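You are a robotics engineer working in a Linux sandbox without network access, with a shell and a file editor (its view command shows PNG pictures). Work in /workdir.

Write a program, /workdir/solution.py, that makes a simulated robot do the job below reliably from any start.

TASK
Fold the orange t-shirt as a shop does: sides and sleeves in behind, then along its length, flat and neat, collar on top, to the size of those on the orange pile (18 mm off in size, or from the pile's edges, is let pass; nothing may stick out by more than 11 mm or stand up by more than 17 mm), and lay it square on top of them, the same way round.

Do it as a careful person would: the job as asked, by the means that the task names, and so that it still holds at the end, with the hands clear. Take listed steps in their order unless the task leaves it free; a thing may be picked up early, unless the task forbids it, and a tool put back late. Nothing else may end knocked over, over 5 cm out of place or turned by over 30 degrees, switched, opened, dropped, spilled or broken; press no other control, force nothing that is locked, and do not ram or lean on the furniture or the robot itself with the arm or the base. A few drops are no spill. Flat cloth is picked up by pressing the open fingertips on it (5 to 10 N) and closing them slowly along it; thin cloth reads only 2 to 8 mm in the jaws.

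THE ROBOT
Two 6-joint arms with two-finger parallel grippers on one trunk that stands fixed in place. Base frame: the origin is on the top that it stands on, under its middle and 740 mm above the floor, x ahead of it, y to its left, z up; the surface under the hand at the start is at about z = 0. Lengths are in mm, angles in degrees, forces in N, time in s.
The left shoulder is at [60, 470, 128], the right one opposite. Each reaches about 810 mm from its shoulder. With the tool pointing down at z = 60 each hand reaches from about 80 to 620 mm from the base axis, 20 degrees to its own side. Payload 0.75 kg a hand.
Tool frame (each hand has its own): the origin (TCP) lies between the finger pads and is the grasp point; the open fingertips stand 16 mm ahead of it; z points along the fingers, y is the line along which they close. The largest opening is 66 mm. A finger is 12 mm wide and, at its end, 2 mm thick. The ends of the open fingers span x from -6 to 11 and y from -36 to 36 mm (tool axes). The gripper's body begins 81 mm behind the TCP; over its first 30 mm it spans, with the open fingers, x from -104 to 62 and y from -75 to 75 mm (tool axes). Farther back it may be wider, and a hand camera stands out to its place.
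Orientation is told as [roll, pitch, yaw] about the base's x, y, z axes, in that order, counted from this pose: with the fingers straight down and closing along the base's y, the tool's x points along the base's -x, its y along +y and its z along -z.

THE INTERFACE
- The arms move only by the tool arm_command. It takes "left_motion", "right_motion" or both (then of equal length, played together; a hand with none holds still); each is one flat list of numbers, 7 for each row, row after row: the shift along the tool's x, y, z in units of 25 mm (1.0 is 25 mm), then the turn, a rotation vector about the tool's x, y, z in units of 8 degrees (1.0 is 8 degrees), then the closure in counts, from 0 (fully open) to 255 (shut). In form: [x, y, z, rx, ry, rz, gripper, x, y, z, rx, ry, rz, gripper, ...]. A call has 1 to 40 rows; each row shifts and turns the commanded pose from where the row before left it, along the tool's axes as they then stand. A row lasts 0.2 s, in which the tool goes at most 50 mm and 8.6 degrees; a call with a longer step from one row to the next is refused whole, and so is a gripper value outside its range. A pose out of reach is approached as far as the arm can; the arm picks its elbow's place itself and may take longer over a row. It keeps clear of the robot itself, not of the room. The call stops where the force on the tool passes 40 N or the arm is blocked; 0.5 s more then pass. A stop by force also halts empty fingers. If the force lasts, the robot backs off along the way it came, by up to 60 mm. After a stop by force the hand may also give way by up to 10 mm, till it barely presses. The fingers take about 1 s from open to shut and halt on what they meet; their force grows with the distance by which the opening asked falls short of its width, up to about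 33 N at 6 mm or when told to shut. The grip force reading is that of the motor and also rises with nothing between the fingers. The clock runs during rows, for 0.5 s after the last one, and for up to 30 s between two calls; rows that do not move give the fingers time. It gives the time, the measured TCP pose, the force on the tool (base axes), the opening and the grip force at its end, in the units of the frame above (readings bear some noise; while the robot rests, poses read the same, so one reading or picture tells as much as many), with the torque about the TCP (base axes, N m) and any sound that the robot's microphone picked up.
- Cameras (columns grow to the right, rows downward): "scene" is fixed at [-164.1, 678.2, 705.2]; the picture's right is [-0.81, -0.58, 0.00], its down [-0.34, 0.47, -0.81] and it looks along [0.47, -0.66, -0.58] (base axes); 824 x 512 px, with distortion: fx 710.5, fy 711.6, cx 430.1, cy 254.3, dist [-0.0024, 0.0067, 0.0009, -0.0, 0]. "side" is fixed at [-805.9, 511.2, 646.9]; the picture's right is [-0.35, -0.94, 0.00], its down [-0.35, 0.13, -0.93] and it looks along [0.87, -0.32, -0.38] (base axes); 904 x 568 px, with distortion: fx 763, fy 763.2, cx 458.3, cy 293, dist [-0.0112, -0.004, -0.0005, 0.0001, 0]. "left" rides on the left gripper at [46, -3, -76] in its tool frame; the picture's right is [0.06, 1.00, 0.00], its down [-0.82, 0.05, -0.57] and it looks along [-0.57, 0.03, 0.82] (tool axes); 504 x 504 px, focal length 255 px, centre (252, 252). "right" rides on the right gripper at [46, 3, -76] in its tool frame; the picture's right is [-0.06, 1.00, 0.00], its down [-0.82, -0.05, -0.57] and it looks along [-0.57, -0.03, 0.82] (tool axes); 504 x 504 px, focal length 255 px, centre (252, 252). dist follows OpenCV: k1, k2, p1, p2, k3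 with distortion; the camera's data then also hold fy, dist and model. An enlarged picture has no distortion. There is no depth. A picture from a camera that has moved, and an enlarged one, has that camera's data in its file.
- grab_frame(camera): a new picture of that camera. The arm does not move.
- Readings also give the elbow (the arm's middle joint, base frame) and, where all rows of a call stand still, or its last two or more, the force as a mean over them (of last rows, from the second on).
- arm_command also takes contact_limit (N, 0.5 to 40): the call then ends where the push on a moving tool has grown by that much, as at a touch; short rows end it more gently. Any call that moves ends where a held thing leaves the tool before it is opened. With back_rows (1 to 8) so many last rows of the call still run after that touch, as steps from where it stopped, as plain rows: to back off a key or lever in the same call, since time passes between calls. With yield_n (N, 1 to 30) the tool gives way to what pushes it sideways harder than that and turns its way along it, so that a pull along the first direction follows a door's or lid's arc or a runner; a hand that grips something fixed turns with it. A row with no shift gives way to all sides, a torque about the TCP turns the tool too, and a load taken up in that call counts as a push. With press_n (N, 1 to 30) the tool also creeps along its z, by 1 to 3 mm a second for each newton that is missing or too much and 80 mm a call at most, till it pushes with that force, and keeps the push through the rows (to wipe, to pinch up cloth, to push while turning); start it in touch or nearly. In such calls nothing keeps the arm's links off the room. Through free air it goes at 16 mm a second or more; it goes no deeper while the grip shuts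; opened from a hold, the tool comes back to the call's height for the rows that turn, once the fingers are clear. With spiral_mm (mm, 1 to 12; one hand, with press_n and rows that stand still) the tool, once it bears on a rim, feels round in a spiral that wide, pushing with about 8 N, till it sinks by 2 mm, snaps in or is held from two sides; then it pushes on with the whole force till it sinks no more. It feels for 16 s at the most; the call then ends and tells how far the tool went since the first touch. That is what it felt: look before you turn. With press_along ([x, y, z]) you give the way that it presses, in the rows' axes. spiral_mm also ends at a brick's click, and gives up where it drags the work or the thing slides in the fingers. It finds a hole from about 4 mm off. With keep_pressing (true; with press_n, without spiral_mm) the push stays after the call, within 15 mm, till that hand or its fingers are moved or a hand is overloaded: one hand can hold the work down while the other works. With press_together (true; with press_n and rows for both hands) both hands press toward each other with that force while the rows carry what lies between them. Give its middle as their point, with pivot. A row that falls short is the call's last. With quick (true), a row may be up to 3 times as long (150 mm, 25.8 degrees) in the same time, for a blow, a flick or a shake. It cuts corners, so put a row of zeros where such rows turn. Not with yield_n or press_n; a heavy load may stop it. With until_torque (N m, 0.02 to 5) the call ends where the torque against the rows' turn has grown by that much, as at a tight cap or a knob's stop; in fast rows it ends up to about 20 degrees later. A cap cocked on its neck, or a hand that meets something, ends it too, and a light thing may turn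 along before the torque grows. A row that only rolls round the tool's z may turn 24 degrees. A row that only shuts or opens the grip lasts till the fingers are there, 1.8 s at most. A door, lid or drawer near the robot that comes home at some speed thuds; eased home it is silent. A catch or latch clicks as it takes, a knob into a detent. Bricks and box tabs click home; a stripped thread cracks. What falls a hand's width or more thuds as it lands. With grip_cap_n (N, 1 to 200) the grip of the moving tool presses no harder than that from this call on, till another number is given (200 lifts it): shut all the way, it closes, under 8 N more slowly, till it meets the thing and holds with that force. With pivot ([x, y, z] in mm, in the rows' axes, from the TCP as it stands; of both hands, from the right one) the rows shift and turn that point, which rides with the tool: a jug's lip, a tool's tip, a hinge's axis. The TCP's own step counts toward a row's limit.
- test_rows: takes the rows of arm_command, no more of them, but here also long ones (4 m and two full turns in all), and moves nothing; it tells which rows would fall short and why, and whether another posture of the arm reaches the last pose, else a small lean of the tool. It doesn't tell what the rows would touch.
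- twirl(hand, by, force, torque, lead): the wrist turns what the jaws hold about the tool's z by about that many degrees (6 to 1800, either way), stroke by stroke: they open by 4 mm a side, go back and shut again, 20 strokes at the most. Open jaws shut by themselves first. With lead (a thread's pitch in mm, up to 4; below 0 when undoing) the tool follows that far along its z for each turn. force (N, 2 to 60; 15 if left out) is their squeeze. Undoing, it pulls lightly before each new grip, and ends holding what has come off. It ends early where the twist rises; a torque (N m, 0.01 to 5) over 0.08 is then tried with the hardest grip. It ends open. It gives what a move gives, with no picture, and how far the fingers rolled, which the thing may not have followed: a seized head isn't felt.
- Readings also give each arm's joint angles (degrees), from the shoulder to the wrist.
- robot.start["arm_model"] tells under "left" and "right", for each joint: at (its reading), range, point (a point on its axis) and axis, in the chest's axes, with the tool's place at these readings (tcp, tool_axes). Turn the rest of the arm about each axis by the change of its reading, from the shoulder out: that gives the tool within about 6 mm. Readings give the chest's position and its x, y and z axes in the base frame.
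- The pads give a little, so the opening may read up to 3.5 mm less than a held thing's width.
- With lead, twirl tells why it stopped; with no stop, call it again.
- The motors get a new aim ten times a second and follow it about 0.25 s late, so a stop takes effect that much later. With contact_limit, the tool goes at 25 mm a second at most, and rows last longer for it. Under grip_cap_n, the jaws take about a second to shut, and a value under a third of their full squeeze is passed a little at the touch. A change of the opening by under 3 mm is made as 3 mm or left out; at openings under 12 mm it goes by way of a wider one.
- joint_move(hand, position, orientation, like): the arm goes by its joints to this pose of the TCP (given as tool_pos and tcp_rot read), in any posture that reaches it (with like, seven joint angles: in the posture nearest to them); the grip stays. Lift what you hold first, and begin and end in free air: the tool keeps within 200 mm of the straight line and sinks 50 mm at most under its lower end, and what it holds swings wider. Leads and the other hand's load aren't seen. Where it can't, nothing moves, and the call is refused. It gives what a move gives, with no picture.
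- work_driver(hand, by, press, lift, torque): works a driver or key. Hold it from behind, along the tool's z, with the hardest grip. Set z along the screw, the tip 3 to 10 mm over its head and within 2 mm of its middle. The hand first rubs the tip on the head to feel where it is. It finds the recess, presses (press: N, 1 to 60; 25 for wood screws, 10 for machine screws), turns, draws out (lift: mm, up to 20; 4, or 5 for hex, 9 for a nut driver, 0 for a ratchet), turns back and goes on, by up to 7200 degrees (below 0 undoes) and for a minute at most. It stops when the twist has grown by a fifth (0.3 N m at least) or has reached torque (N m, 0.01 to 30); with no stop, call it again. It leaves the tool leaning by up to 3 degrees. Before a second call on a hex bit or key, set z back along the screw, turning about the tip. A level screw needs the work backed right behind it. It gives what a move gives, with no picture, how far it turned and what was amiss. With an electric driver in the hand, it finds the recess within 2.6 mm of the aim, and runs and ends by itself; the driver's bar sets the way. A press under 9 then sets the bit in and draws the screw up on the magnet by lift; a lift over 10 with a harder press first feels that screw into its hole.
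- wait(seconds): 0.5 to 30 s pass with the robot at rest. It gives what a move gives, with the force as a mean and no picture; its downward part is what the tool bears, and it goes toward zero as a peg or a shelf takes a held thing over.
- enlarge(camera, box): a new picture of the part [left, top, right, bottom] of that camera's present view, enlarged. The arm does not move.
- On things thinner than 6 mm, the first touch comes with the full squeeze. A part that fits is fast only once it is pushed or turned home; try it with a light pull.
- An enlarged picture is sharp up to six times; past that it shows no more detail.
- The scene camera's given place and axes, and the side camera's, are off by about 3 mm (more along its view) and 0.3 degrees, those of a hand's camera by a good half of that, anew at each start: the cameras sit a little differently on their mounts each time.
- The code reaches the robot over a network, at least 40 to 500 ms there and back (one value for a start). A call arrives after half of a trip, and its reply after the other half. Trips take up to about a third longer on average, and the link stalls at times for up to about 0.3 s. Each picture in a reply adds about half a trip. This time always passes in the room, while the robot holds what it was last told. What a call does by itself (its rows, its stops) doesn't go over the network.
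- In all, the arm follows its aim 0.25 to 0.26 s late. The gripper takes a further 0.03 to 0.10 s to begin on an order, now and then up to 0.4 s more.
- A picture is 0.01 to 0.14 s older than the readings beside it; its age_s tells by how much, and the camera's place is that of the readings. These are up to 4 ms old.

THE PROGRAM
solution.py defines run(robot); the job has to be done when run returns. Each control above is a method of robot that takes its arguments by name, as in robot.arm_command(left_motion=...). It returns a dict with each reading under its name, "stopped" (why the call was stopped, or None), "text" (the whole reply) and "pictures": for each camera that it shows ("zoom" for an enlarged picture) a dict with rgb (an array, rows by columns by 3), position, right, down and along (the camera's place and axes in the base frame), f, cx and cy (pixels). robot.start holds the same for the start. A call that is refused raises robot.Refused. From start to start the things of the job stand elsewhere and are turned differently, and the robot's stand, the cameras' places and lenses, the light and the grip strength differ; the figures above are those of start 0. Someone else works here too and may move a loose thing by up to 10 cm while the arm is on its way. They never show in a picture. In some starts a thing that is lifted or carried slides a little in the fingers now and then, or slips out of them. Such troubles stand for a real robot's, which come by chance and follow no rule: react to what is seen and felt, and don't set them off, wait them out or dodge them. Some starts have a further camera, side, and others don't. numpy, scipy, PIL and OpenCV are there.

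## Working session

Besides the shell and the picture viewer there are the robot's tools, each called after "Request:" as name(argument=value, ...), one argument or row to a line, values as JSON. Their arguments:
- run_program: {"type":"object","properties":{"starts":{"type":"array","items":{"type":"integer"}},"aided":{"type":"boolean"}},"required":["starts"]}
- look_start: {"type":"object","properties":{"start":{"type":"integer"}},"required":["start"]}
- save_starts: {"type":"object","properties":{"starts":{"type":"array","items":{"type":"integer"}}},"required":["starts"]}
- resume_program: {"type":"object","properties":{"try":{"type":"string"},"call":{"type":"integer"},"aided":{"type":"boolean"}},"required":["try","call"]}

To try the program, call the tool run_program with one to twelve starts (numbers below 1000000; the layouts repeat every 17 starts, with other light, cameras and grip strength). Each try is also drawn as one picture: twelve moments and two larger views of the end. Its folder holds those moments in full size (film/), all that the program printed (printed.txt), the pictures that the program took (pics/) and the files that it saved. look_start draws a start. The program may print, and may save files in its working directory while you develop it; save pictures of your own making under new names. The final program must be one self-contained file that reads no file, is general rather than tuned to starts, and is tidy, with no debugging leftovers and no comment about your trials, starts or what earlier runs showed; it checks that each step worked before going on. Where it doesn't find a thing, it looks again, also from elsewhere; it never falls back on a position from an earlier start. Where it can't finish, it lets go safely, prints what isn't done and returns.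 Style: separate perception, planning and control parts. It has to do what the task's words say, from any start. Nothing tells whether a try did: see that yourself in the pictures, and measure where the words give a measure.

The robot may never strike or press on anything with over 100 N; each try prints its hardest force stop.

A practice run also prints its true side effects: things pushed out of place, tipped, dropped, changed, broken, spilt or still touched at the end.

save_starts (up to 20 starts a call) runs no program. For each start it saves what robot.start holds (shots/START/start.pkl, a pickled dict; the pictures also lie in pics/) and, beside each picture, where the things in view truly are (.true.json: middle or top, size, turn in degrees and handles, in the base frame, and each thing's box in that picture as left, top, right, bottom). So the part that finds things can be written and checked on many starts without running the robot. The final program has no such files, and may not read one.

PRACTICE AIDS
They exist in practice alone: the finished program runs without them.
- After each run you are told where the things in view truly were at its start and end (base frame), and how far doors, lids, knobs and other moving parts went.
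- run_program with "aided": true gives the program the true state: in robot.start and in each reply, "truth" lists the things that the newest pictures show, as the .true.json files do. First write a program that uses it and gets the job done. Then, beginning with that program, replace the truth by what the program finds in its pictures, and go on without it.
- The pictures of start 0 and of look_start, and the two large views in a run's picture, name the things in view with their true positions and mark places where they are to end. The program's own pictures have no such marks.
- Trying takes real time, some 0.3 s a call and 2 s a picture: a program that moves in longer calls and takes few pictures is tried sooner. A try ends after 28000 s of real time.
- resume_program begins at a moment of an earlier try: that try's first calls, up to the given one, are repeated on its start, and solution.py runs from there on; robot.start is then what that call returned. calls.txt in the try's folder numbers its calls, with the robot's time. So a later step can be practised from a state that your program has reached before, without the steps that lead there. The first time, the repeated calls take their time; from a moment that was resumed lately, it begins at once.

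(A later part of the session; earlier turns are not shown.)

```bash
cd /workdir; cat src/55_site.py src/57_moves.py
```

```text
# =============================================================================
# Planning: where to lay the cloth
# =============================================================================

class Reach:
    """How hard a place is for a hand: about the lean in degrees that it takes at the table, over 60 if it's too far."""
    HEIGHTS = np.arange(10.0, 611.0, 120.0)
    CLOSING_STEP = 15.0

    def __init__(self):
        self.grid = Grid((-200.0, -700.0), (900.0, 700.0), 20.0)
        self.strain = np.array([self._layer(z) for z in self.HEIGHTS])
        self.pinching = np.array([self._pinch_layer(closing) for closing in np.arange(0.0, 180.0, self.CLOSING_STEP)])

    def _pinch_layer(self, closing):
        lean, spin = (part.ravel() for part in np.meshgrid(np.arange(-52.5, 53.0, 7.5), [closing - 90.0, closing + 90.0]))
        points, cost = at_height(self.grid.points(), 0.0), np.full(self.grid.shape, np.inf)
        near = (norm(points - SHOULDER["left"]) < 800) & (points[..., 0] > 0)
        cost[near] = pinch_cost("left", points[near][:, None], spin, lean).min(1)
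        return np.minimum(cost, 60.0 + 0.3 * ndimage.distance_transform_edt(np.isinf(cost)) * self.grid.step)

    def pinch(self, hand, points, closing, leeway):
        """The cost of pinches at these points that close along these bearings, give or take `leeway`."""
        column, row = np.moveaxis(self.grid.to_pixels(points[..., :2] * [1, SIDE[hand]]), -1, 0)
        costs = []
        for off in np.arange(-leeway, leeway + 1.0, self.CLOSING_STEP):
            layer = np.round(SIDE[hand] * (closing + off) / self.CLOSING_STEP) % len(self.pinching)
            costs.append(ndimage.map_coordinates(self.pinching, [layer, row, column], order=1, mode="nearest") + (off / 30.0) ** 2)
        return np.min(costs, 0)

    def _layer(self, z):
        tips = at_height(self.grid.points(), z)
        outward = bearing(tips - SHOULDER["left"])
        most = np.interp(z, [10.0, 250.0, 450.0], [60.0, 95.0, 115.0])
        strain = np.full(self.grid.shape, np.nan)
        for lean, aside in itertools.product(np.linspace(0.0, most, 13), (0, -35, 35, -70, 70, 180)):
            todo = np.isnan(strain) & (norm(tips - SHOULDER["left"]) < 830)
            axes = leaned(heading(outward[todo] + aside) * lean, outward[todo])
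            tcp = tips[todo] - TIP * axes[..., 2]
            able = joint_slack(inverse("left", tcp, axes) * [1, 1, 1, 1, 1, 0]) > 1.5
            able[able] = clearance(tcp[able], axes[able]) > 6
            strain[todo] = np.where(able, lean * 60.0 / most, np.nan)
        beyond = ndimage.distance_transform_edt(np.isnan(strain)) * self.grid.step
        return np.where(np.isnan(strain), 58.0 + 0.5 * beyond, strain)

    def __call__(self, hand, points):
        column, row = np.moveaxis(self.grid.to_pixels(points[..., :2] * [1, SIDE[hand]]), -1, 0)
        level = (points[..., 2] - self.HEIGHTS[0]) / (self.HEIGHTS[1] - self.HEIGHTS[0])
        return ndimage.map_coordinates(self.strain, [level, row, column], order=1, mode="nearest")


class Placements:
    """Many ways to lay a frame on the table, to be costed all at once."""

    def __init__(self, step=16.0, angles=np.arange(0.0, 360.0, 7.5)):
        x, y, angle = (part.ravel() for part in np.meshgrid(np.arange(130.0, 620.0, step), np.arange(-320.0, 321.0, step), angles))
        self.centre, self.angle, self.ahead = np.column_stack([x, y]), angle, heading(angle)

    def points(self, local):
        """Points given as (along, across, height), for every placement."""
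        along, across, height = np.asarray(local, float).T
        flat = self.centre[:, None] + along[:, None] * self.ahead[:, None] + across[:, None] * left_of(self.ahead)[:, None]
        return at_height(flat, height)

    def best(self, cost):
        index = cost.argmin()
        return shirt_frame(self.centre[index], self.angle[index]), cost[index]


PULLS = (0.0, 50.0, 100.0, 150.0, 200.0)     # how far the strip may be drawn along before it is folded in half


def side_grips(side):
    return mirrored([SLEEVE_GRIP, HEM_GRIP], side)


def crossed_arms(line):
    """A cost for the bearing from the right hand to the left one."""
    return (np.maximum(np.abs(wrap(line - 90.0)) - 70.0, 0) / 15.0) ** 2


class Site:
    """The free part of the table, and the best places on it for each job."""

    def __init__(self, table, pile, reach):
        self.table, self.pile, self.reach = table, pile, reach
        self.grid = Grid((-400.0, -800.0), (1100.0, 800.0), 10.0)
        points = self.grid.points()
        self.to_edge = depth_inside(table, points)
        stand = [norm(points) - 48.0] + [norm(points - SHOULDER[hand][:2]) - 110.0 for hand in HANDS]
        self.to_stand = np.min(stand, 0)
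        self.to_things = np.minimum(self.to_stand, -depth_inside(pile.corners(), points))
        self.placements = Placements()

    def above(self, place, gap):
        """The point this far above whatever lies at a place."""
        on_pile = depth_inside(self.pile.corners(30.0), place) > 0
        return at_height(place, gap + on_pile * (self.pile.height + 6.0))

    def crowding(self, points, from_things, from_edge):
        """A cost for points that are nearer than this to things or to the table's edge."""
        near = np.maximum(from_things - self.grid.sample(self.to_things, points), 0).max(-1)
        over = np.maximum(from_edge - self.grid.sample(self.to_edge, points), 0).max(-1)
        return (near / 15.0) ** 2 + (over / 15.0) ** 2

    def off_table(self, points):
        """A cost for cloth that would rub on the robot's stand or hang over the table's edge."""
        return (max(12.0 - self.grid.sample(self.to_stand, points).min(), 0) / 8.0) ** 2 + (max(-self.grid.sample(self.to_edge, points).min(), 0) / 20.0) ** 2

    def strain(self, hand, local):
        need = self.reach(hand, self.placements.points(local)).max(1)
        return (need / 40.0) ** 4 + (np.maximum(need - 52.0, 0) / 3.0) ** 2

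    def pair_strain(self, first, second):
        """The strain of two hands on two sets of points, shared out the better way."""
        return np.min([self.strain(hand, first) + self.strain(OTHER[hand], second) for hand in HANDS], 0)

    def pinch_strain(self, hand, grip, closing, leeway):
        points = self.placements.points([at_height(grip, 0.0)])
        return self.reach.pinch(hand, points[:, 0], self.placements.angle + closing, leeway) + self.crowding(points, 45.0, 35.0)

    def crossing(self, hand, grips):
        """The cost of crossed arms when `hand` has the first of two grips."""
        line = self.placements.angle + bearing(SIDE[hand] * (grips[0] - grips[1]))
        return crossed_arms(line)

    def taking_cost(self, hand, grips, closings, leeway=45.0):
        return self.crossing(hand, grips) + sum(self.pinch_strain(who, grip, closing, leeway)
                                                for who, grip, closing in zip((hand, OTHER[hand]), grips, closings))

    def cloth_cost(self, held_side):
        """The cost of crowding the flat shirt, less the side that is held last."""
        cloth = np.vstack([PATTERN.points[::10], PATTERN_POLYGON, 0.8 * PATTERN.points[::16]])
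        cloth[:, 1] -= held_side * np.maximum(held_side * cloth[:, 1] - self.pile.width / 2, 0)
        return 2.5 * self.crowding(self.placements.points(at_height(cloth, 0.0)), 18.0, -5.0)

    @cache
    def halving_cost(self):
        """How ill each placement suits the fold along the length and the way from there to the pile."""
        along, across = COLLAR_GRIP
        grips, costs = np.array([(along, across), (along, -across)]), []
        for hand in HANDS:
            carrying = [0.006 * pull + sum(self.strain(who, [(along + pull, side * across, 25), (pull, side * across, 190),
                                                             (pull - along, side * across, 25)]) / 2
                                           for who, side in ((hand, 1), (OTHER[hand], -1))) for pull in PULLS]
            costs.append(self.taking_cost(hand, grips, COLLAR_CLOSINGS, 30.0) + np.min(carrying, 0))
        return np.min(costs, 0) + (wrap(self.placements.angle + 180.0 - bearing(self.pile.ahead)) / 110.0) ** 2

    def flap_strain(self, hand, side):
        """The cost of putting down a side flap when `hand` has its sleeve."""
        return sum(self.strain(who, [(along, side * (self.pile.width - across), 12)]) / 2
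                   for who, (along, across) in ((hand, SLEEVE_GRIP), (OTHER[hand], HEM_GRIP)))

    @cache
    def folding_cost(self, hand, side):
        """How ill each placement suits the folds, when it is laid by this side with `hand` at the sleeve."""
        other_side = np.min([self.taking_cost(who, side_grips(-side), (90.0, 90.0)) + self.flap_strain(who, -side) for who in HANDS], 0)
        return self.cloth_cost(side) + self.flap_strain(hand, side) + other_side + self.halving_cost()

    def laying_cost(self, hand, grips, way, depth):
        """The cost of drawing out cloth along `way` that `hand` holds at the first grip, the other hand at the second."""
        cost = self.crossing(hand, grips)
        for who, grip in zip((hand, OTHER[hand]), grips):
            drop = depth + (grip - grips.mean(0)) @ way
            cost = cost + self.strain(who, [(*(grip - way * part * drop), 20 + part * drop) for part in (0, 0.5, 1)]) / 2
        return cost + self.crowding(self.placements.points(at_height(grips.mean(0) - np.outer([1.0, 1.1], way) * depth, 0.0)), 20.0, -200.0) / 4

    def holding_cost(self, hand, grips):
        return self.laying_cost(hand, grips, drawing_way(grips), hanging_depth(grips))

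    @cache
    def finishing_cost(self, hand, side):
        return np.min(self.holding_cost(hand, side_grips(side)) + self.folding_cost(hand, side))

    @cache
    def staging_cost(self, held_side):
        """How ill each placement suits being taken up once more, by a side that was not held."""
        onward = [self.taking_cost(hand, side_grips(side), (90.0, 90.0)) + self.finishing_cost(hand, side if held_side else -side)
                  for hand in HANDS for side in (1, -1) if side != held_side]
        return self.cloth_cost(held_side) / 2 + np.min(onward, 0)

    def lay_options(self, holds):
        """Ways to lay the shirt from these holds, the best first: (cost, hold, hands, goal, whether folding follows)."""
        options = []
        for hold, hand in itertools.product(holds, HANDS):
            hands = (hand, OTHER[hand])
            cost = sum(Pinch(point, hold.closing).cost(who) for who, point in zip(hands, hold.points))
            cost += crossed_arms(bearing(SIDE[hand] * (hold.points[0] - hold.points[1])))
            cost += self.crowding(hold.points, 30.0, 20.0)
            if cost < 60.0:
                laying = cost + self.holding_cost(hand, hold.grips)
                goal, cost = self.placements.best(laying + self.staging_cost(hold.side))
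                options.append((cost + (12.0 if hold.side else 24.0), hold, hands, goal, False))
                if hold.side and hold.exact:
                    goal, cost = self.placements.best(laying + self.folding_cost(hand, hold.side))
                    options.append((cost, hold, hands, goal, True))
        return sorted(options, key=lambda option: option[0])

    def for_shaking_out(self, span, depth=330.0):
        """Where to lay cloth held at two far corners: their middle and the way to draw it."""
        half = span / 2
        grips = np.array([(0.0, half), (0.0, -half)])
        cloth = [(0, across, 0) for across in np.linspace(-half, half, 7)]
        cloth += [(-part * depth, across * half, 0) for part in (0.35, 0.7, 1.0) for across in np.linspace(-1, 1, 5) * (1.05 - 0.45 * part)]
        cost = self.crowding(self.placements.points(cloth), 10.0, 0.0) / 4
        cost += self.crowding(self.placements.points([(-0.55 * depth, across, 0) for across in (-190, 0, 190)]), 50.0, 60.0) / 2
        cost += self.pair_strain([(-60, 170, 10), (-270, 130, 10)], [(-60, -170, 10), (-270, -130, 10)])
        return self.placements.best(cost + np.minimum(*(self.laying_cost(hand, grips, np.array([1.0, 0.0]), depth) for hand in HANDS)))[0]

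    def for_drawing_out(self, hand, length=560.0):
        """Where to draw out cloth that hangs from one hand: the place of its tail and the way to go."""
        run = length - 70.0
        cost = self.strain(hand, [(0, 0, length + 30), (run / 2, 0, length / 2), (run, 0, 80)]) / 2
        cost += self.strain(OTHER[hand], [(-20, 0, 10), (60, 60, 10), (60, -60, 10), (140, 0, 10)]) * 3
        cost += self.crowding(self.placements.points([(along, 0, 0) for along in (0, 80, 160)]), 110.0, 100.0) / 6
        cost += self.crowding(self.placements.points([(along, 0, 0) for along in np.linspace(200, run, 5)]), 50.0, 60.0) / 40
        cost += 2.0 * (1 - SIDE[hand] * self.placements.ahead[:, 1]) ** 2
        return self.placements.best(cost)[0]


# =============================================================================
# Planning: whole moves
# =============================================================================

FOLD_ALLOWANCE = 9.0                         # a flap's grip is put down so much short, for the cloth in the pinch


def plan_pinch_and_carry(pinches, routes, turns=0.0, wish=None, flip=None):
    """Paths from these pinches along these routes, and their cost."""
    starts = {hand: pinch.options(hand) for hand, pinch in pinches.items()}
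    if not all(starts.values()):
        return None, np.inf
    return plan_carry(routes, starts, turns, wish, flip)


def plan_lay(hold, hands, goal):
    """Paths that take the shirt up by a hold and draw it out flat in the frame `goal`; None if the arms can't."""
    way = drawing_way(hold.grips) @ goal.axes()
    height = V['lay_height'] if hold.side else 12.0
    ends = {hand: at_height(goal.point(*grip) - way * (GATHERED + slack_when_drawn(height)), height)
            for hand, grip in zip(hands, hold.grips)}
    pinches = {hand: Pinch(point, hold.closing) for hand, point in zip(hands, hold.points)}
    for run_up in (V['run_up'], 30.0, 0.0):
        routes, turns = laying_routes(dict(zip(hands, hold.points)), ends, way, hanging_depth(hold.grips), run_up)
        paths, cost = plan_pinch_and_carry(pinches, routes, turns)
        if cost < IMPOSSIBLE / 50:
            trace("lay plan", run_up, cost)
            return paths
    return None


def flap_route(start, grip, strip):
    """The arch that folds the cloth at `grip`, given in the strip's axes, in over the strip's side."""
    side = np.sign(grip[1])
    end = strip.point(grip[0], side * (strip.width + FOLD_ALLOWANCE) - grip[1])
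    return folding_route(start, at_height(end, V['flap_z']), 0.75 * (abs(grip[1]) - strip.width / 2))


def plan_two_hand_fold(pinches, routes, way, wish=None):
    """Paths that fold cloth over along `way` from two pinches, with the hands shared out the better way."""
    options = [plan_pinch_and_carry(dict(zip(hands, pinches)), dict(zip(hands, routes)), wish=wish, flip=bearing(way))
               for hands in itertools.permutations(HANDS)]
    return min(options, key=lambda option: option[1])


def plan_halving(site, strip, points, ends):
    """Paths that draw the strip along as far as is needed and fold its collar end over; also the packet to expect."""
    best = None, None, IMPOSSIBLE
    lean = np.outer(ease(np.linspace(-0.5, 1.5, 17)), V['end_lean'] * strip.ahead)
    pinches = [Pinch(point, bearing(strip.ahead) + closing, 45.0) for point, closing in zip(points, COLLAR_CLOSINGS)]
    for pull in PULLS:
        step = at_height(pull * strip.ahead, 0.0)
        routes = [np.vstack([np.linspace(point, point + step + 14.0 * UP, 5)[:-1],
                             folding_route(point + step + 14.0 * UP, end + step, 165.0)]) for point, end in zip(points, ends)]
        paths, cost = plan_two_hand_fold(pinches, routes, -strip.ahead, lean)
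        cost += 0.1 * pull + site.crowding(np.array(points) + step, 50.0, 30.0) * (pull > 0)
        if cost < best[2]:
            best = paths, Box(strip.point(pull - strip.length / 4, 0.0), -strip.ahead, strip.length / 2, strip.width), cost
        if best[2] < 0.1 * pull + 25.0:
            break
    trace("halving plan", best[2], best[1] and strip.local(best[1].centre)[0] + strip.length / 4)
    return best[:2]


def towing_routes(site, packet, goal, grip):
    """Ways to tow the packet by this grip onto the pile, as (cost, route, turns)."""
    way = towing_way(grip)
    outline = resample(np.vstack([packet.local(packet.corners()), packet.local(packet.corners())[:1]]), 25) - grip
    run = np.ptp(outline @ way)
    options = []
    for straight, *sweep in itertools.product((run - 60.0, run, run + 70.0), *[(0.3, 0.6, 1.0, 1.6, 2.4)] * 2):
        track, turns = towing_track(packet, goal, grip, straight, sweep)
        ahead = heading(bearing(packet.ahead) + turns)[:, None]
        cloth = track[:, None] + outline[:, :1] * ahead + outline[:, 1:] * left_of(ahead)
        steps = np.diff(track, axis=0)
        left = np.r_[np.cumsum(norm(steps)[::-1])[::-1], 0.0]
        steering = np.abs(wrap(bearing(steps) - bearing(way @ packet.axes()) - (turns[1:] + turns[:-1]) / 2))
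        to_pile = -depth_inside(site.pile.corners(), cloth).max(1)
        cost = (left[0] / 250.0 + np.mean((steering / 35.0) ** 4) + 0.5 * (steering.max() / 50.0) ** 4
                + np.sum(np.maximum(5.0 - to_pile[left > straight + 40.0], 0) / 25.0) ** 2
                + np.mean((steering[to_pile[1:] < 0] / 12.0) ** 2) + site.off_table(cloth[left > 60.0].reshape(-1, 2)))
        top, lift = site.pile.height + V['tow_end_z'], V['tow_lift']
        climb = 16.0 + (lift - 16.0) * np.maximum.accumulate(ease((95.0 - to_pile) / 80.0))
        height = np.minimum(climb, top + np.maximum(left - 30.0, 0) / 1.3)
        route = at_height(track - np.minimum(left[0] - left, 60.0)[:, None] / 60.0 * V['tow_short'] * (way @ goal.axes()), height)
        start = at_height(track[0], PACKET_PRESSED)
        options.append((cost, np.vstack([start, route[0] * [1, 1, 0] + max(route[0, 2] - 20.0, 14.0) * UP, route[1:]]), np.r_[0.0, turns]))
    return sorted(options, key=lambda option: option[0])


PACKET_PRESSED = 3.0                         # how much higher than one layer the folded shirt is under the fingertips


def packet_grips(packet):
    """Where a folded shirt may be pinched to be towed, in its own axes."""
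    along, across = packet.length / 2 - OPENING / 2 - 6.0, packet.width / 2 - OPENING / 2 - 6.0
    return {'side': [(PACKET_BALANCE[0], across), (PACKET_BALANCE[0], -across)],
            'corner': [(-along, across), (-along, -across)], 'end': [(-along, 0.0)], 'collar': [(along - 15.0, 0.0)],
            'front': [(along - 22.0, across - 12.0), (along - 22.0, 12.0 - across)]}


def plan_tow(site, packet, goal, grips):
    """The hand and the path that tow the packet onto the pile; None if there is no way."""
    best = None, IMPOSSIBLE
    for grip in np.array(grips):
        for cost, route, turns in towing_routes(site, packet, goal, grip)[:2]:
            for hand in HANDS:
                if cost < best[1] and site.reach(hand, route).max() < 75.0:
                    pinch = Pinch(route[0], bearing(towing_way(grip) @ packet.axes()), 30.0)
                    paths, effort = plan_pinch_and_carry({hand: pinch}, {hand: route}, turns)
                    if cost + effort / 12.0 < best[1] and effort < IMPOSSIBLE:
                        best = paths, cost + effort / 12.0
                        note = (hand, grip, cost, effort, turns[-1], route[0], route[-1])
    if best[0]: trace("tow plan", *note)
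    return best


def rim_of(box, count=17):
    """Points round a box, in its own axes."""
    corners = box.local(box.corners())
    return resample(np.vstack([corners, corners[:1]]), count)[:-1]


def placed(local, centres, angles):
    """Points given in a frame's own axes, for each of that frame's places."""
    ahead = heading(angles)[:, None]
    return centres[:, None] + local[:, :1] * ahead + local[:, 1:] * left_of(ahead)


def stagings(site, packet, grips):
    """Places beside the pile from which the packet can be towed straight onto it, as (cost, place, grip)."""
    pile, options = site.pile, []
    for grip in np.array(grips):
        way = towing_way(grip)
        run = np.ptp(rim_of(packet) @ way) + V['stage_gap']
        place = replace(packet, centre=pile.centre - run * way @ pile.axes(), ahead=pile.ahead)
        route = np.array([at_height(place.point(*grip), 10.0), at_height(pile.point(*grip), 50.0)])
        strain = min((site.reach(hand, route).max() / 40.0) ** 4 for hand in HANDS)
        options.append((site.off_table(place.point(*rim_of(packet).T)) + strain + norm(place.centre - packet.centre) / 200.0, place, grip))
    return sorted(options, key=lambda option: option[0])


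def sliding_way(site, packet, goal, count=25):
    """The packet's middles and bearings on a way over the free table to the goal."""
    share, best = np.linspace(0.0, 1.0, count), (np.inf,)
    turn = wrap(bearing(goal.ahead) - bearing(packet.ahead))
    for bulge, pace in itertools.product(np.mgrid[-150:151:50, -150:151:50].reshape(2, -1).T, (0.0, 0.3, -0.3, 0.6, -0.6)):
        centres = packet.centre + share[:, None] * (goal.centre - packet.centre) + np.sin(np.pi * share)[:, None] * bulge
        angles = bearing(packet.ahead) + turn * np.clip((share + min(pace, 0)) / (1 - abs(pace)), 0, 1)
        cloth = placed(rim_of(packet), centres, angles)
        cost = np.mean(site.crowding(cloth, 22.0, 0.0)) * 4 + norm(np.diff(centres, axis=0)).sum() / 300.0 + abs(pace) / 3
        best = min(best, (cost, centres, angles), key=lambda option: option[0])
    return best[1:]


def plan_slide(site, packet, goal):
    """The hand and path that slide the packet under the open fingertips as far towards the goal as one hand can."""
    centres, angles = sliding_way(site, packet, goal)
    travel = np.diff(centres, axis=0)
    lead = np.mean([Box(0.0, heading(angle), 0.0, 0.0).axes() @ step for angle, step in zip(angles, travel)], 0) * len(travel)
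    leans, best = np.arange(-45.0, 46.0, 3.75), (np.inf,)
    for hand, grip, first in itertools.product(HANDS, np.mgrid[-45:46:45, -45:46:45].reshape(2, -1).T, np.arange(0.0, 360.0, 30.0)):
        tips = at_height(placed(grip[None], centres, angles)[:, 0], PACKET_PRESSED)
        spins = first + angles - angles[0]
        costs = pinch_cost(hand, tips[:, None], spins[:, None] + 0 * leans, leans + 0 * spins[:, None])
        count = np.argmax(np.r_[costs.min(1), np.inf] > 6.0)
        if count > 3:
            cost = (costs.min(1)[:count].mean() + 8.0 * (count < len(tips)) + 10.0 * (1 - count / len(tips))
                    + (norm(grip - V['slide_lead'] * lead / max(norm(lead), 150.0)) / 40.0) ** 2)
            if cost < best[0]:
                lean = ndimage.gaussian_filter1d(leans[costs.argmin(1)[:count]], 1.0, mode="nearest")
                axes = leaned(heading(spins[:count]) * lean[:, None], spins[:count])
                best = (cost, hand, Path(tips[:count] - TIP * axes[..., 2], axes),
                        replace(packet, centre=centres[count - 1], ahead=heading(angles[count - 1])))
                note = (cost, hand, grip, count, angles[count - 1] - angles[0], centres[count - 1] - centres[0], lean.min(), lean.max())
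    if len(best) > 1: trace("slide plan", *note)
    return best[1:] or None
```

```bash
cd /workdir; cat src/70_rig.py src/75_skills.py src/80_job.py
```

```text
# =============================================================================
# Control
# =============================================================================

OPEN, SHUT = 0, 255
FULL_OPENING = 66.0


def closure_for(opening):
    return int(round(255 * (1 - opening / FULL_OPENING)))


class Rig:
    """The two arms and the cameras, in true (calibrated) coordinates."""

    def __init__(self, robot):
        self.robot = robot
        self.reading = robot.start
        self.calibration = Calibration(robot.start)
        self.aim = {hand: read_pose(robot.start, hand) for hand in HANDS}
        self.closure = {hand: closure_for(min(self.gap(hand), FULL_OPENING)) for hand in HANDS}

    def gap(self, hand):
        return self.reading[hand + "_finger_gap"]

    def lift(self, hand):
        """The upward force on a hand."""
        return self.reading[hand + "_wrist_force"][2]

    def joints(self, hand):
        return inverse(hand, *read_pose(self.reading, hand)) + self.calibration.joint_offsets(hand)

    def pose(self, hand):
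        return forward(hand, self.joints(hand))

    def target(self, hand):
        """The pose that the hand was last told to take."""
        return forward(hand, inverse(hand, *self.aim[hand]) + self.calibration.joint_offsets(hand))

    def tip(self, hand):
        tcp, axes = self.pose(hand)
        return tcp + TIP * axes[:, 2]

    def look(self, camera):
        return View(camera, self.robot.grab_frame(camera=camera)["pictures"][camera], self.calibration)

    def zoom(self, camera, box):
        reply = self.robot.enlarge(camera=camera, box=[int(edge) for edge in box])
        return View(camera, reply["pictures"]["zoom"], self.calibration)

    def send(self, rows, **options):
        """Play rows (shift, turn and closure for each hand); returns whether all of them were done."""
        motions = {hand + "_motion": np.round(np.asarray(part, float) / [25, 25, 25, 8, 8, 8, 1], 5).ravel().tolist()
                   for hand, part in rows.items()}
        self.reading = self.robot.arm_command(**motions, **options)
        done = not self.reading["stopped"] and "out of reach" not in self.reading["text"]
        for hand, part in rows.items():
            tcp, axes = self.aim[hand]
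            for row in np.asarray(part, float):
                tcp, axes = tcp + axes @ row[:3], axes @ from_rotvec(row[3:6])
            self.closure[hand] = int(part[-1][6])
            self.aim[hand] = (tcp, axes) if done and "press_n" not in options else read_pose(self.reading, hand)
        return done

    def follow(self, paths, speed=45.0, turning=8.0, closure=None, rest=0, **options):
        """Move the hands together along their paths, at most `speed` mm and `turning` degrees a row."""
        count = max(len(path.tcp) for path in paths.values())
        paths = {hand: path.stretched(count) for hand, path in paths.items()}
        effort = np.max([path.effort(speed, turning) for path in paths.values()], 0)
        effort = np.r_[0.0, np.cumsum(effort + 1e-6)]
        steps = np.ones(int(np.ceil(effort[-1] + 0.8 * (effort[-1] > 1.2))))
        steps[[0, -1]] = 0.6
        index = np.interp(np.cumsum(steps) / steps.sum() * effort[-1], effort, np.arange(count))
        rows = {}
        for hand, path in paths.items():
            told = self._as_told(hand, path.at(np.r_[index, [count - 1.0] * rest]))
            grip = np.full(len(told), (closure or {}).get(hand, self.closure[hand]))
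            rows[hand] = np.column_stack([told, grip])
        longest = max(max(norm(part[:, :3]).max() / 50.0, norm(part[:, 3:6]).max() / 8.6) for part in rows.values())
        if longest > 0.995:
            options["quick"] = True
        return all(self.send({hand: part[first:first + 40] for hand, part in rows.items()}, **options)
                   for first in range(0, len(index) + rest, 40))

    def _as_told(self, hand, path):
        """The steps, in the tool's own axes, that make the true hand pass through these poses."""
        joints = nearest_joints(hand, path.tcp, path.axes) - self.calibration.joint_offsets(hand)
        joints = nearest_joints(hand, *forward(hand, joints))
        told = straight_path(self.aim[hand]) + Path(*forward(hand, joints))
        before = np.swapaxes(told.axes[:-1], 1, 2)
        return np.column_stack([np.einsum("nij,nj->ni", before, np.diff(told.tcp, axis=0)),
                                to_rotvec(before @ told.axes[1:])])

    def travel(self, goals, closure=None, rest=0):
        """Move empty hands through the air to these poses, one after the other if they would meet."""
        paths = {hand: free_path(hand, self.target(hand), goal, floor=110.0) for hand, goal in goals.items()}
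        turns = [list(paths)]
        if len(paths) == 2:
            spheres = {hand: arm_spheres(hand, path.tcp, path.axes) for hand, path in paths.items()}
            if arms_gap(*spheres.values())[3:-3].min() < 5.0:
                first = max(paths, key=lambda hand: min(arms_gap(spheres[hand], spheres[OTHER[hand]][0]).min(),
                                                        arms_gap(spheres[hand][-1], spheres[OTHER[hand]]).min()))
                turns = [[first], [OTHER[first]]]
        return all([self.follow({hand: paths[hand] for hand in hands}, speed=70.0, turning=16.0, closure=closure, rest=rest)
                    for hands in turns])

    def shift(self, shifts, **options):
        """Move the hands by these vectors without turning them."""
        paths = {}
        for hand, vector in shifts.items():
            tcp, axes = self.target(hand)
            paths[hand] = straight_path((tcp, axes), (tcp + vector, axes))
        return self.follow(paths, **options)

    def fingers(self, closures, rows=4):
        """Open or shut the fingers over so many rows, in which the hands all but stand still."""
        steps = np.tile([0.0, 0.0, -0.15, 0.0, 0.0, 0.0], (rows + 1, 1))
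        share = np.minimum(np.arange(1, rows + 2) / rows, 1.0)
        return self.send({hand: np.column_stack([steps, np.round(self.closure[hand] + share * (goal - self.closure[hand]))])
                          for hand, goal in closures.items()})


class Handler:
    """What the hands can do with cloth: look at it, pinch it, carry it and let it go."""
    HOVER = 18.0
    PRESS = (5.0, 17.0)                      # the least and the most force for a pinch, as the motors tell it

    def __init__(self, rig):
        self.rig = rig
        self.lookouts = Lookouts(rig.calibration)
        self.holding = set()

    def look_at(self, points, rounds=1, hands=HANDS, used=None):
        """Pictures of these points, from places that differ."""
        rig, seen, views = self.rig, np.zeros(len(points)), []
        used = {hand: [] for hand in hands} if used is None else used
        for _ in range(rounds):
            goals = {}
            for hand in hands:
                joints, seen = self.lookouts.choose(hand, points, seen, rig.joints(hand), used[hand])
                used[hand].append(joints)
                goals[hand] = forward(hand, joints)
            rig.travel(goals, closure={hand: OPEN for hand in hands}, rest=1)
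            views += [rig.look(hand) for hand in hands]
        return views

    def start_of(self, hand):
        """A holding hand's fingertips, and its posture as the only way to begin a path."""
        tcp, axes = self.rig.target(hand)
        return tcp + TIP * axes[:, 2], [(0.0,) + tilt_and_spin(axes)]

    def aim_error(self, hand, pose):
        return pose[0] + TIP * pose[1][:, 2] - self.rig.tip(hand)

    def press(self, poses, opening):
        """Set the open fingertips down on the cloth in these poses, and press."""
        rig = self.rig
        goals = {hand: (tcp + 55.0 * UP, axes) for hand, (tcp, axes) in poses.items()}
        for hand in set(HANDS) - set(poses) - self.holding:
            goals[hand] = parked(hand)
        rig.travel(goals, closure={hand: closure_for(opening) for hand in poses})
        rig.follow({hand: straight_path(rig.target(hand), (tcp + self.HOVER * UP, axes)) for hand, (tcp, axes) in poses.items()},
                   speed=25.0)
        unloaded = {hand: rig.lift(hand) for hand in poses}
        rig.shift({hand: self.aim_error(hand, pose) + pressing_offset(hand, *pose) for hand, pose in poses.items()}, speed=10.0)
        for _ in range(4):
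            force = {hand: rig.lift(hand) - unloaded[hand] for hand in poses}
            amends = {hand: np.clip((force[hand] - np.mean(self.PRESS)) / 2.5, -3.5, 6.0) * UP
                      for hand in poses if not self.PRESS[0] < force[hand] < self.PRESS[1]}
            if not amends:
                break
            rig.shift(amends, speed=10.0, rest=1)
        return force

    def slide(self, hand, path):
        """Slide the cloth along the table under the open fingertips."""
        self.press({hand: (path.tcp[0], path.axes[0])}, FULL_OPENING)
        depth = self.rig.target(hand)[0][2] - path.tcp[0, 2]
        self.rig.follow({hand: Path(path.tcp + depth * UP, path.axes)}, speed=22.0, turning=6.0, press_n=V['slide_n'])
        trace("slid", self.aim_error(hand, (path.tcp[-1], path.axes[-1])), self.rig.lift(hand))
        self.rig.shift({hand: 60.0 * UP}, speed=25.0)

    def pinch(self, poses):
        """Pinch up the cloth in these poses; raises Trouble if a hand stays empty."""
        rig = self.rig
        force = self.press(poses, OPENING)
        rig.fingers({hand: SHUT for hand in poses})
        self.holding |= set(poses)
        trace("pinched", *[x for h in poses for x in (h, self.aim_error(h, poses[h]), rig.gap(h), tilt_and_spin(poses[h][1])[0], force[h])])
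        self.check_hold()

    def pinch_for(self, paths):
        self.pinch({hand: (path.tcp[0], path.axes[0]) for hand, path in paths.items()})

    def check_hold(self):
        empty = [hand for hand in self.holding if self.rig.gap(hand) < 0.8]
        if empty:
            raise Trouble("the %s hand holds no cloth" % empty[0])

    def carry(self, paths, speed=40.0, rest=0):
        done = self.rig.follow(paths, speed=speed, rest=rest)
        self.check_hold()
        if not done:
            raise Trouble("the arms were stopped on their way")

    def settle(self, paths, sink=0.0):
        """Take out the arms' lag at the end of their paths, and go this much lower."""
        self.rig.shift({hand: self.aim_error(hand, (path.tcp[-1], path.axes[-1])) - sink * UP for hand, path in paths.items()},
                       speed=10.0, rest=1)
        trace("placed", *[x for h, p in paths.items() for x in (h, self.aim_error(h, (p.tcp[-1], p.axes[-1])), tilt_and_spin(p.axes[-1])[0], self.rig.lift(h))])

    def let_go(self, hands=None, stroke=np.zeros(2)):
        """Open the fingers, stroke the cloth along a vector, and rise."""
        hands = list(self.holding if hands is None else hands)
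        if hands:
            self.rig.fingers({hand: closure_for(OPENING + 3.0) for hand in hands}, rows=3)
            self.holding -= set(hands)
            paths = {}
            for hand in hands:
                tip, ((_, tilt, spin),) = self.start_of(hand)
                route = tip + at_height(np.outer([0.0, 0.5, 1.0, 1.0, 1.0], stroke), np.array([0.0, 1.0, 3.0, 35.0, 70.0]))
                paths[hand] = carry_path(hand, route, spin, tilt, wish=tilt)[0]
            self.rig.follow(paths, speed=25.0)


def pressing_offset(hand, tcp, axes):
    """Where to aim from a place on the table so that the soft arm, which slides outward, presses on that place."""
    lean = np.sqrt(max(1 - axes[2, 2] ** 2, 0.0))
    touch = 1.6 + lean * (11.0 if axes[2, 0] < 0 else 6.0)
    return at_height(-2.5 * unit((tcp - SHOULDER[hand])[:2]), touch - 3.5)


def parked(hand):
    """A pose on the hand's own side, out of the other one's way."""
    return np.array([330.0, SIDE[hand] * 450.0, 260.0]), TOOL_DOWN


# =============================================================================
# The job
# =============================================================================

WHOLE_TABLE = at_height(np.mgrid[-20:800:80, -600:601:80].reshape(2, -1).T, 0.0)


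class Job:
    """The steps of the job, each checked before the next."""

    def __init__(self, robot):
        self.rig = Rig(robot)
        self.hands = Handler(self.rig)
        self.reach = Reach()
        self.pile = self.site = self.top = None

    def survey(self):
        """Calibrate, and find the table, the pile and the shirt."""
        rig, used, views = self.rig, {hand: [] for hand in HANDS}, []
        fixed = [View(name, picture, rig.calibration) for name, picture in rig.robot.start["pictures"].items() if name not in HANDS]
        for _ in range(3):
            views += self.hands.look_at(WHOLE_TABLE, 3, used=used)
            found = find_pile_and_shirt(views)
            if found is None:
                continue
            close = self.hands.look_at(np.vstack([spots_around(found[1], 20.0, 30.0, 30.0), spots_around([found[0]], 150.0, 35.0)]),
                                       3, used=used)
            views += close
            agreement = calibrate(rig.calibration, views[-14:] + fixed)
            trace("calib", 100 * agreement); rig.robot.extra['cal'] = rig.calibration.values
            found = find_pile_and_shirt(views[-12:])
            self.pile = measure_pile(views[-12:], found[0]) if found and agreement > 0.5 else None
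            if self.pile is not None:
                self.site = Site(find_table(views), self.pile, self.reach)
                self.top = TopView(close, pile=self.pile)
                trace("pile", self.pile.centre, bearing(self.pile.ahead), self.pile.length, self.pile.width, self.pile.height); rig.robot.extra['pile'] = vars(self.pile)
                return
        raise Trouble("the shirt and the pile were not found")

    def inspect(self, places, tag, z=3.0):
        """Let go, and look at the shirt, which should be at these places, till all its outline is seen."""
        self.hands.let_go()
        used = {hand: [] for hand in HANDS}
        views = self.hands.look_at(spots_around(places, 70.0, 0.0, 55.0), 2, used=used)
        for _ in range(3):
            self.top = TopView(views, z=z, pile=self.pile)
            unseen = self.top.unseen_rim(self.pile) if self.top.mask.sum() > 2000 else WHOLE_TABLE
            if len(unseen) < 40:
                break
            views += self.hands.look_at(spots_around(unseen, 130.0), 1, used=used)
        trace("inspect", tag, len(views)); truth()

    # ----- spreading -----

    def tip_pinch(self, top, place, pointing):
        closing = bearing(pointing) + 90.0
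        return Pinch(fingers_fit(top, place - 14.0 * pointing, closing, OPENING), closing, 90.0)

    def pinch_alone(self, hand, top, pinch):
        options = pinch.options(hand)
        if not options:
            raise Trouble("the cloth is out of reach")
        _, tilt, spin = options[0]
        point = fingers_fit(top, pinch.point[:2], spin + 90.0, OPENING, 24.0)
        axes = leaned(tilt, spin)
        self.hands.pinch({hand: (point - TIP * axes[:, 2], axes)})

    def draw_out(self, hand):
        """Let the cloth hang from one hand, draw it out on the table and pinch its far end with the other."""
        line = self.site.for_drawing_out(hand)
        tip, start = self.hands.start_of(hand)
        end = at_height(line.point(490.0, 0.0), 75.0)
        routes, _ = laying_routes({hand: tip}, {hand: end}, line.ahead, 555.0, run_up=-65.0)
        turns = ease(np.linspace(0, 1.6, len(routes[hand]))) * wrap(bearing(end - SHOULDER[hand]) - start[0][2]) * 0.7
        paths, cost = plan_carry(routes, {hand: start}, turns)
        trace("draw", hand, line.centre, bearing(line.ahead), cost)
        self.hands.carry(paths, speed=48.0)
        other = OTHER[hand]
        views = self.hands.look_at(spots_around(line.point(np.arange(0, 200, 40.0), 0.0), 90.0), hands=[other])
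        top = TopView(views, pile=self.pile); trace("tail", len(views)); truth()
        if top.mask.sum() < 500:
            raise Trouble("the cloth's end isn't seen")
        outline = Outline.of(top)
        sharp, pointing = outline.sharpness()
        k = (norm(outline.points - self.rig.tip(hand)[:2]) + 0.15 * sharp - 1000 * ~outline.real).argmax()
        self.pinch_alone(other, top, self.tip_pinch(top, outline.points[k], pointing[k]))

    def shake_out(self):
        """Find two far corners of the cloth by letting it hang, and lay it out by them; returns where it lies."""
        outline = Outline.of(self.top)
        sharp, pointing = outline.sharpness()
        score = 0.5 * sharp + norm(outline.points - outline.points.mean(0)) - 1000 * ~outline.real
        options = []
        for k in np.nonzero(score == ndimage.maximum_filter1d(score, 15, mode="wrap"))[0]:
            pinch = self.tip_pinch(self.top, outline.points[k], pointing[k])
            crowd = self.site.crowding(pinch.point[None], 45.0, 25.0)
            options += [(score[k] - 6 * pinch.cost(hand) - 15 * crowd, hand, pinch) for hand in HANDS]
        _, hand, pinch = max(options, key=lambda option: option[0])
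        self.pinch_alone(hand, self.top, pinch)
        self.draw_out(hand)
        for _ in range(V['regrasp']):
            self.hands.let_go([hand])
            self.rig.travel({hand: parked(hand)})
            hand = OTHER[hand]
            self.draw_out(hand)
        tips, starts = ({hand: self.hands.start_of(hand)[k] for hand in HANDS} for k in (0, 1))
        span = norm(self.rig.tip("left") - self.rig.tip("right")) + 8.0
        frame = self.site.for_shaking_out(span, 350.0)
        across = left_of(frame.ahead) * np.sign(frame.ahead[0]) * span / 2
        ends = {hand: self.site.above(frame.centre + SIDE[hand] * across, 10.0) for hand in HANDS}
        routes, turns = laying_routes(tips, ends, frame.ahead, 360.0, 25.0)
        paths, cost = plan_carry(routes, starts, turns)
        trace("shake", span, frame.centre, bearing(frame.ahead), cost)
        self.hands.carry(paths, speed=45.0)
        return np.vstack([frame.point(-depth, np.linspace(-1, 1, 9) * (span / 2 - 0.4 * depth)) for depth in (0, 100, 200, 300)])

    def spread_and_fold_one_side(self):
        """Bring the shirt a step nearer to lying flat; once it does, fold a side in and return its frame and that side."""
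        matcher = PatternMatcher(self.top)
        frame, parts = recognise(matcher)
        options = self.site.lay_options(find_holds(matcher, frame, parts)) if parts else []
        trace("parts", sorted(map(str, parts)), parts and matcher.face_up(frame), *[(round(o[0]), o[1].side, o[1].exact, o[2][0][0], o[4]) for o in options])
        for cost, hold, hands, goal, fold_follows in options[:4]:
            paths = plan_lay(hold, hands, goal) if cost < 150.0 else None
            if paths:
                trace("lay", hold.side, hands[0], fold_follows, hold.grips, goal.centre, bearing(goal.ahead))
                self.hands.pinch_for(paths)
                self.hands.carry(paths, speed=42.0)
                if fold_follows:
                    self.fold_held_side(hands, hold, replace(goal, width=self.pile.width))
                self.inspect(goal.point(*np.vstack([PATTERN.points[::10], 0.5 * PATTERN.points[::20]]).T), "first" if fold_follows else "lay")
                return (goal, hold.side) if fold_follows else None
        self.inspect(self.shake_out(), "shake")
        return None

    # ----- folding -----

    def put_down_flap(self, paths, way):
        self.hands.carry(paths, speed=28.0)
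        self.hands.settle(paths, 2.0)
        self.hands.let_go(stroke=way * V['stroke'])

    def fold_held_side(self, hands, hold, strip):
        tips, starts = ({hand: self.hands.start_of(hand)[k] for hand in hands} for k in (0, 1))
        routes = {hand: flap_route(tips[hand], grip, strip) for hand, grip in zip(hands, hold.grips)}
        paths, cost = plan_carry(routes, starts, flip=bearing(-hold.side * left_of(strip.ahead)))
        trace("flap", cost)
        self.put_down_flap(paths, -hold.side * left_of(strip.ahead))

    def fold_other_side(self, expected, side):
        """Fold the second side in, parallel to the first; returns the strip, or None if the first fold is amiss."""
        matcher = PatternMatcher(self.top)
        found = measure_first_fold(matcher, expected, side, self.pile.width)
        holds = [hold for hold in find_holds(matcher, found[0], ()) if hold.side == -side] if found else []
        if not holds:
            return None
        hold, strip = holds[0], found[1]
        routes = [flap_route(point, strip.local(point), strip) for point in hold.points]
        paths, cost = plan_two_hand_fold([Pinch(point, hold.closing) for point in hold.points], routes, side * left_of(strip.ahead))
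        trace("second", cost, hold.exact, strip.local(hold.points))
        if cost > IMPOSSIBLE:
            return None
        self.hands.pinch_for(paths)
        self.put_down_flap(paths, side * left_of(strip.ahead))
        return strip

    def fold_in_half(self, strip):
        """Fold the collar end of the strip over onto its hem; returns the packet to expect."""
        outline = Outline.of(self.top)
        hem, neck = strip_ends(outline, strip)
        trace("ends", hem, neck)
        points = [fingers_fit(self.top, strip.point(end - NECK_POINT[0] + COLLAR_GRIP[0], side * COLLAR_GRIP[1]), bearing(strip.ahead), OPENING)
                  for side, end in zip((1, -1), neck)]
        along, across = strip.local(np.array(points)).T
        ends = at_height(strip.point(hem.mean() + neck - along + V['half_allow'], across), V['half_z'])
        paths, packet = plan_halving(self.site, strip, points, ends)
        if paths is None:
            raise Trouble("the collar end is out of reach")
        self.hands.pinch_for(paths)
        self.put_down_flap(paths, -strip.ahead)
        return packet

    # ----- stacking -----

    def stack(self, packet):
        grips = sum((packet_grips(packet)[kind] for kind in V['tow']), [])
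        paths, cost = (None, 0) if V['slide'] else plan_tow(self.site, packet, self.pile, grips)
        if paths is None:
            cost, place, grip = stagings(self.site, packet, grips)[0]
            trace("staging", cost, place.centre, grip)
            for _ in range(3):
                plan = plan_slide(self.site, packet, place)
                if plan is None: break
                self.hands.slide(*plan[:2])
                packet, misfit = self.measure(plan[2], "slid", 10.0)
                off = place.local(packet.centre)
                if abs(off @ left_of(towing_way(grip))) < 15 and abs(off @ towing_way(grip)) < 40 and abs(wrap(bearing(packet.ahead) - bearing(place.ahead))) < 7: break
            paths, cost = plan_tow(self.site, packet, self.pile, [grip])
        if paths is None:
            raise Trouble("there is no way to the pile")
        self.hands.pinch_for(paths)
        (hand, path), = paths.items()
        k = max(int((path.tcp[:, 2] > 50).argmax()) - 1, 2)
        self.hands.carry({hand: Path(path.tcp[:k + 1], path.axes[:k + 1])}, speed=24.0)
        self.hands.look_at(spots_around([path.tcp[k]], 250.0), hands=[OTHER[hand]]); self.rig.look(hand); self.rig.look('scene'); trace("inspect mid 2"); truth()
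        self.hands.carry({hand: Path(path.tcp[k:], path.axes[k:])}, speed=24.0)
        self.hands.settle(paths, 2.0)
        self.hands.let_go()
        self.inspect(self.pile.corners(), "final")

    def measure(self, guess, tag, z):
        self.inspect(guess.point(*np.mgrid[-1:1.1:0.25, -1:1.1:0.5].reshape(2, -1) * [[guess.length / 2], [guess.width / 2]]), tag, z)
        outline = Outline.of(self.top)
        box = fit_box(outline, guess)
        trace(tag, box.length, box.width, guess.local(box.centre), wrap(bearing(box.ahead) - bearing(guess.ahead)), *rectangle_misfit(outline, box))
        return box, rectangle_misfit(outline, box)

    def run(self):
        self.survey()
        strip = None
        for _ in range(8):
            try:
                folded = self.spread_and_fold_one_side()
                for _ in range(2 if folded else 0):
                    try:
                        guess = self.fold_other_side(*folded)
                    except Trouble as trouble:
                        trace("trouble", trouble)
                        self.inspect(folded[0].corners(), "first")
                        continue
                    if guess:
                        strip, misfit = self.measure(guess, "strip", 6.0)
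                        if max(misfit) > 35: strip = None
                    break
                if strip: break
            except Trouble as trouble:
                trace("trouble", trouble)
                self.inspect(spots_around([[330.0, 0.0]], 250.0), "trouble")
        else:
            raise Trouble("the shirt could not be spread")
        for _ in range(2):
            try:
                packet, misfit = self.measure(self.fold_in_half(strip), "packet", 10.0)
                break
            except Trouble as trouble:
                trace("trouble", trouble)
                strip, misfit = self.measure(strip, "strip", 6.0)
        else:
            raise Trouble("not halved")
        self.stack(packet)
```

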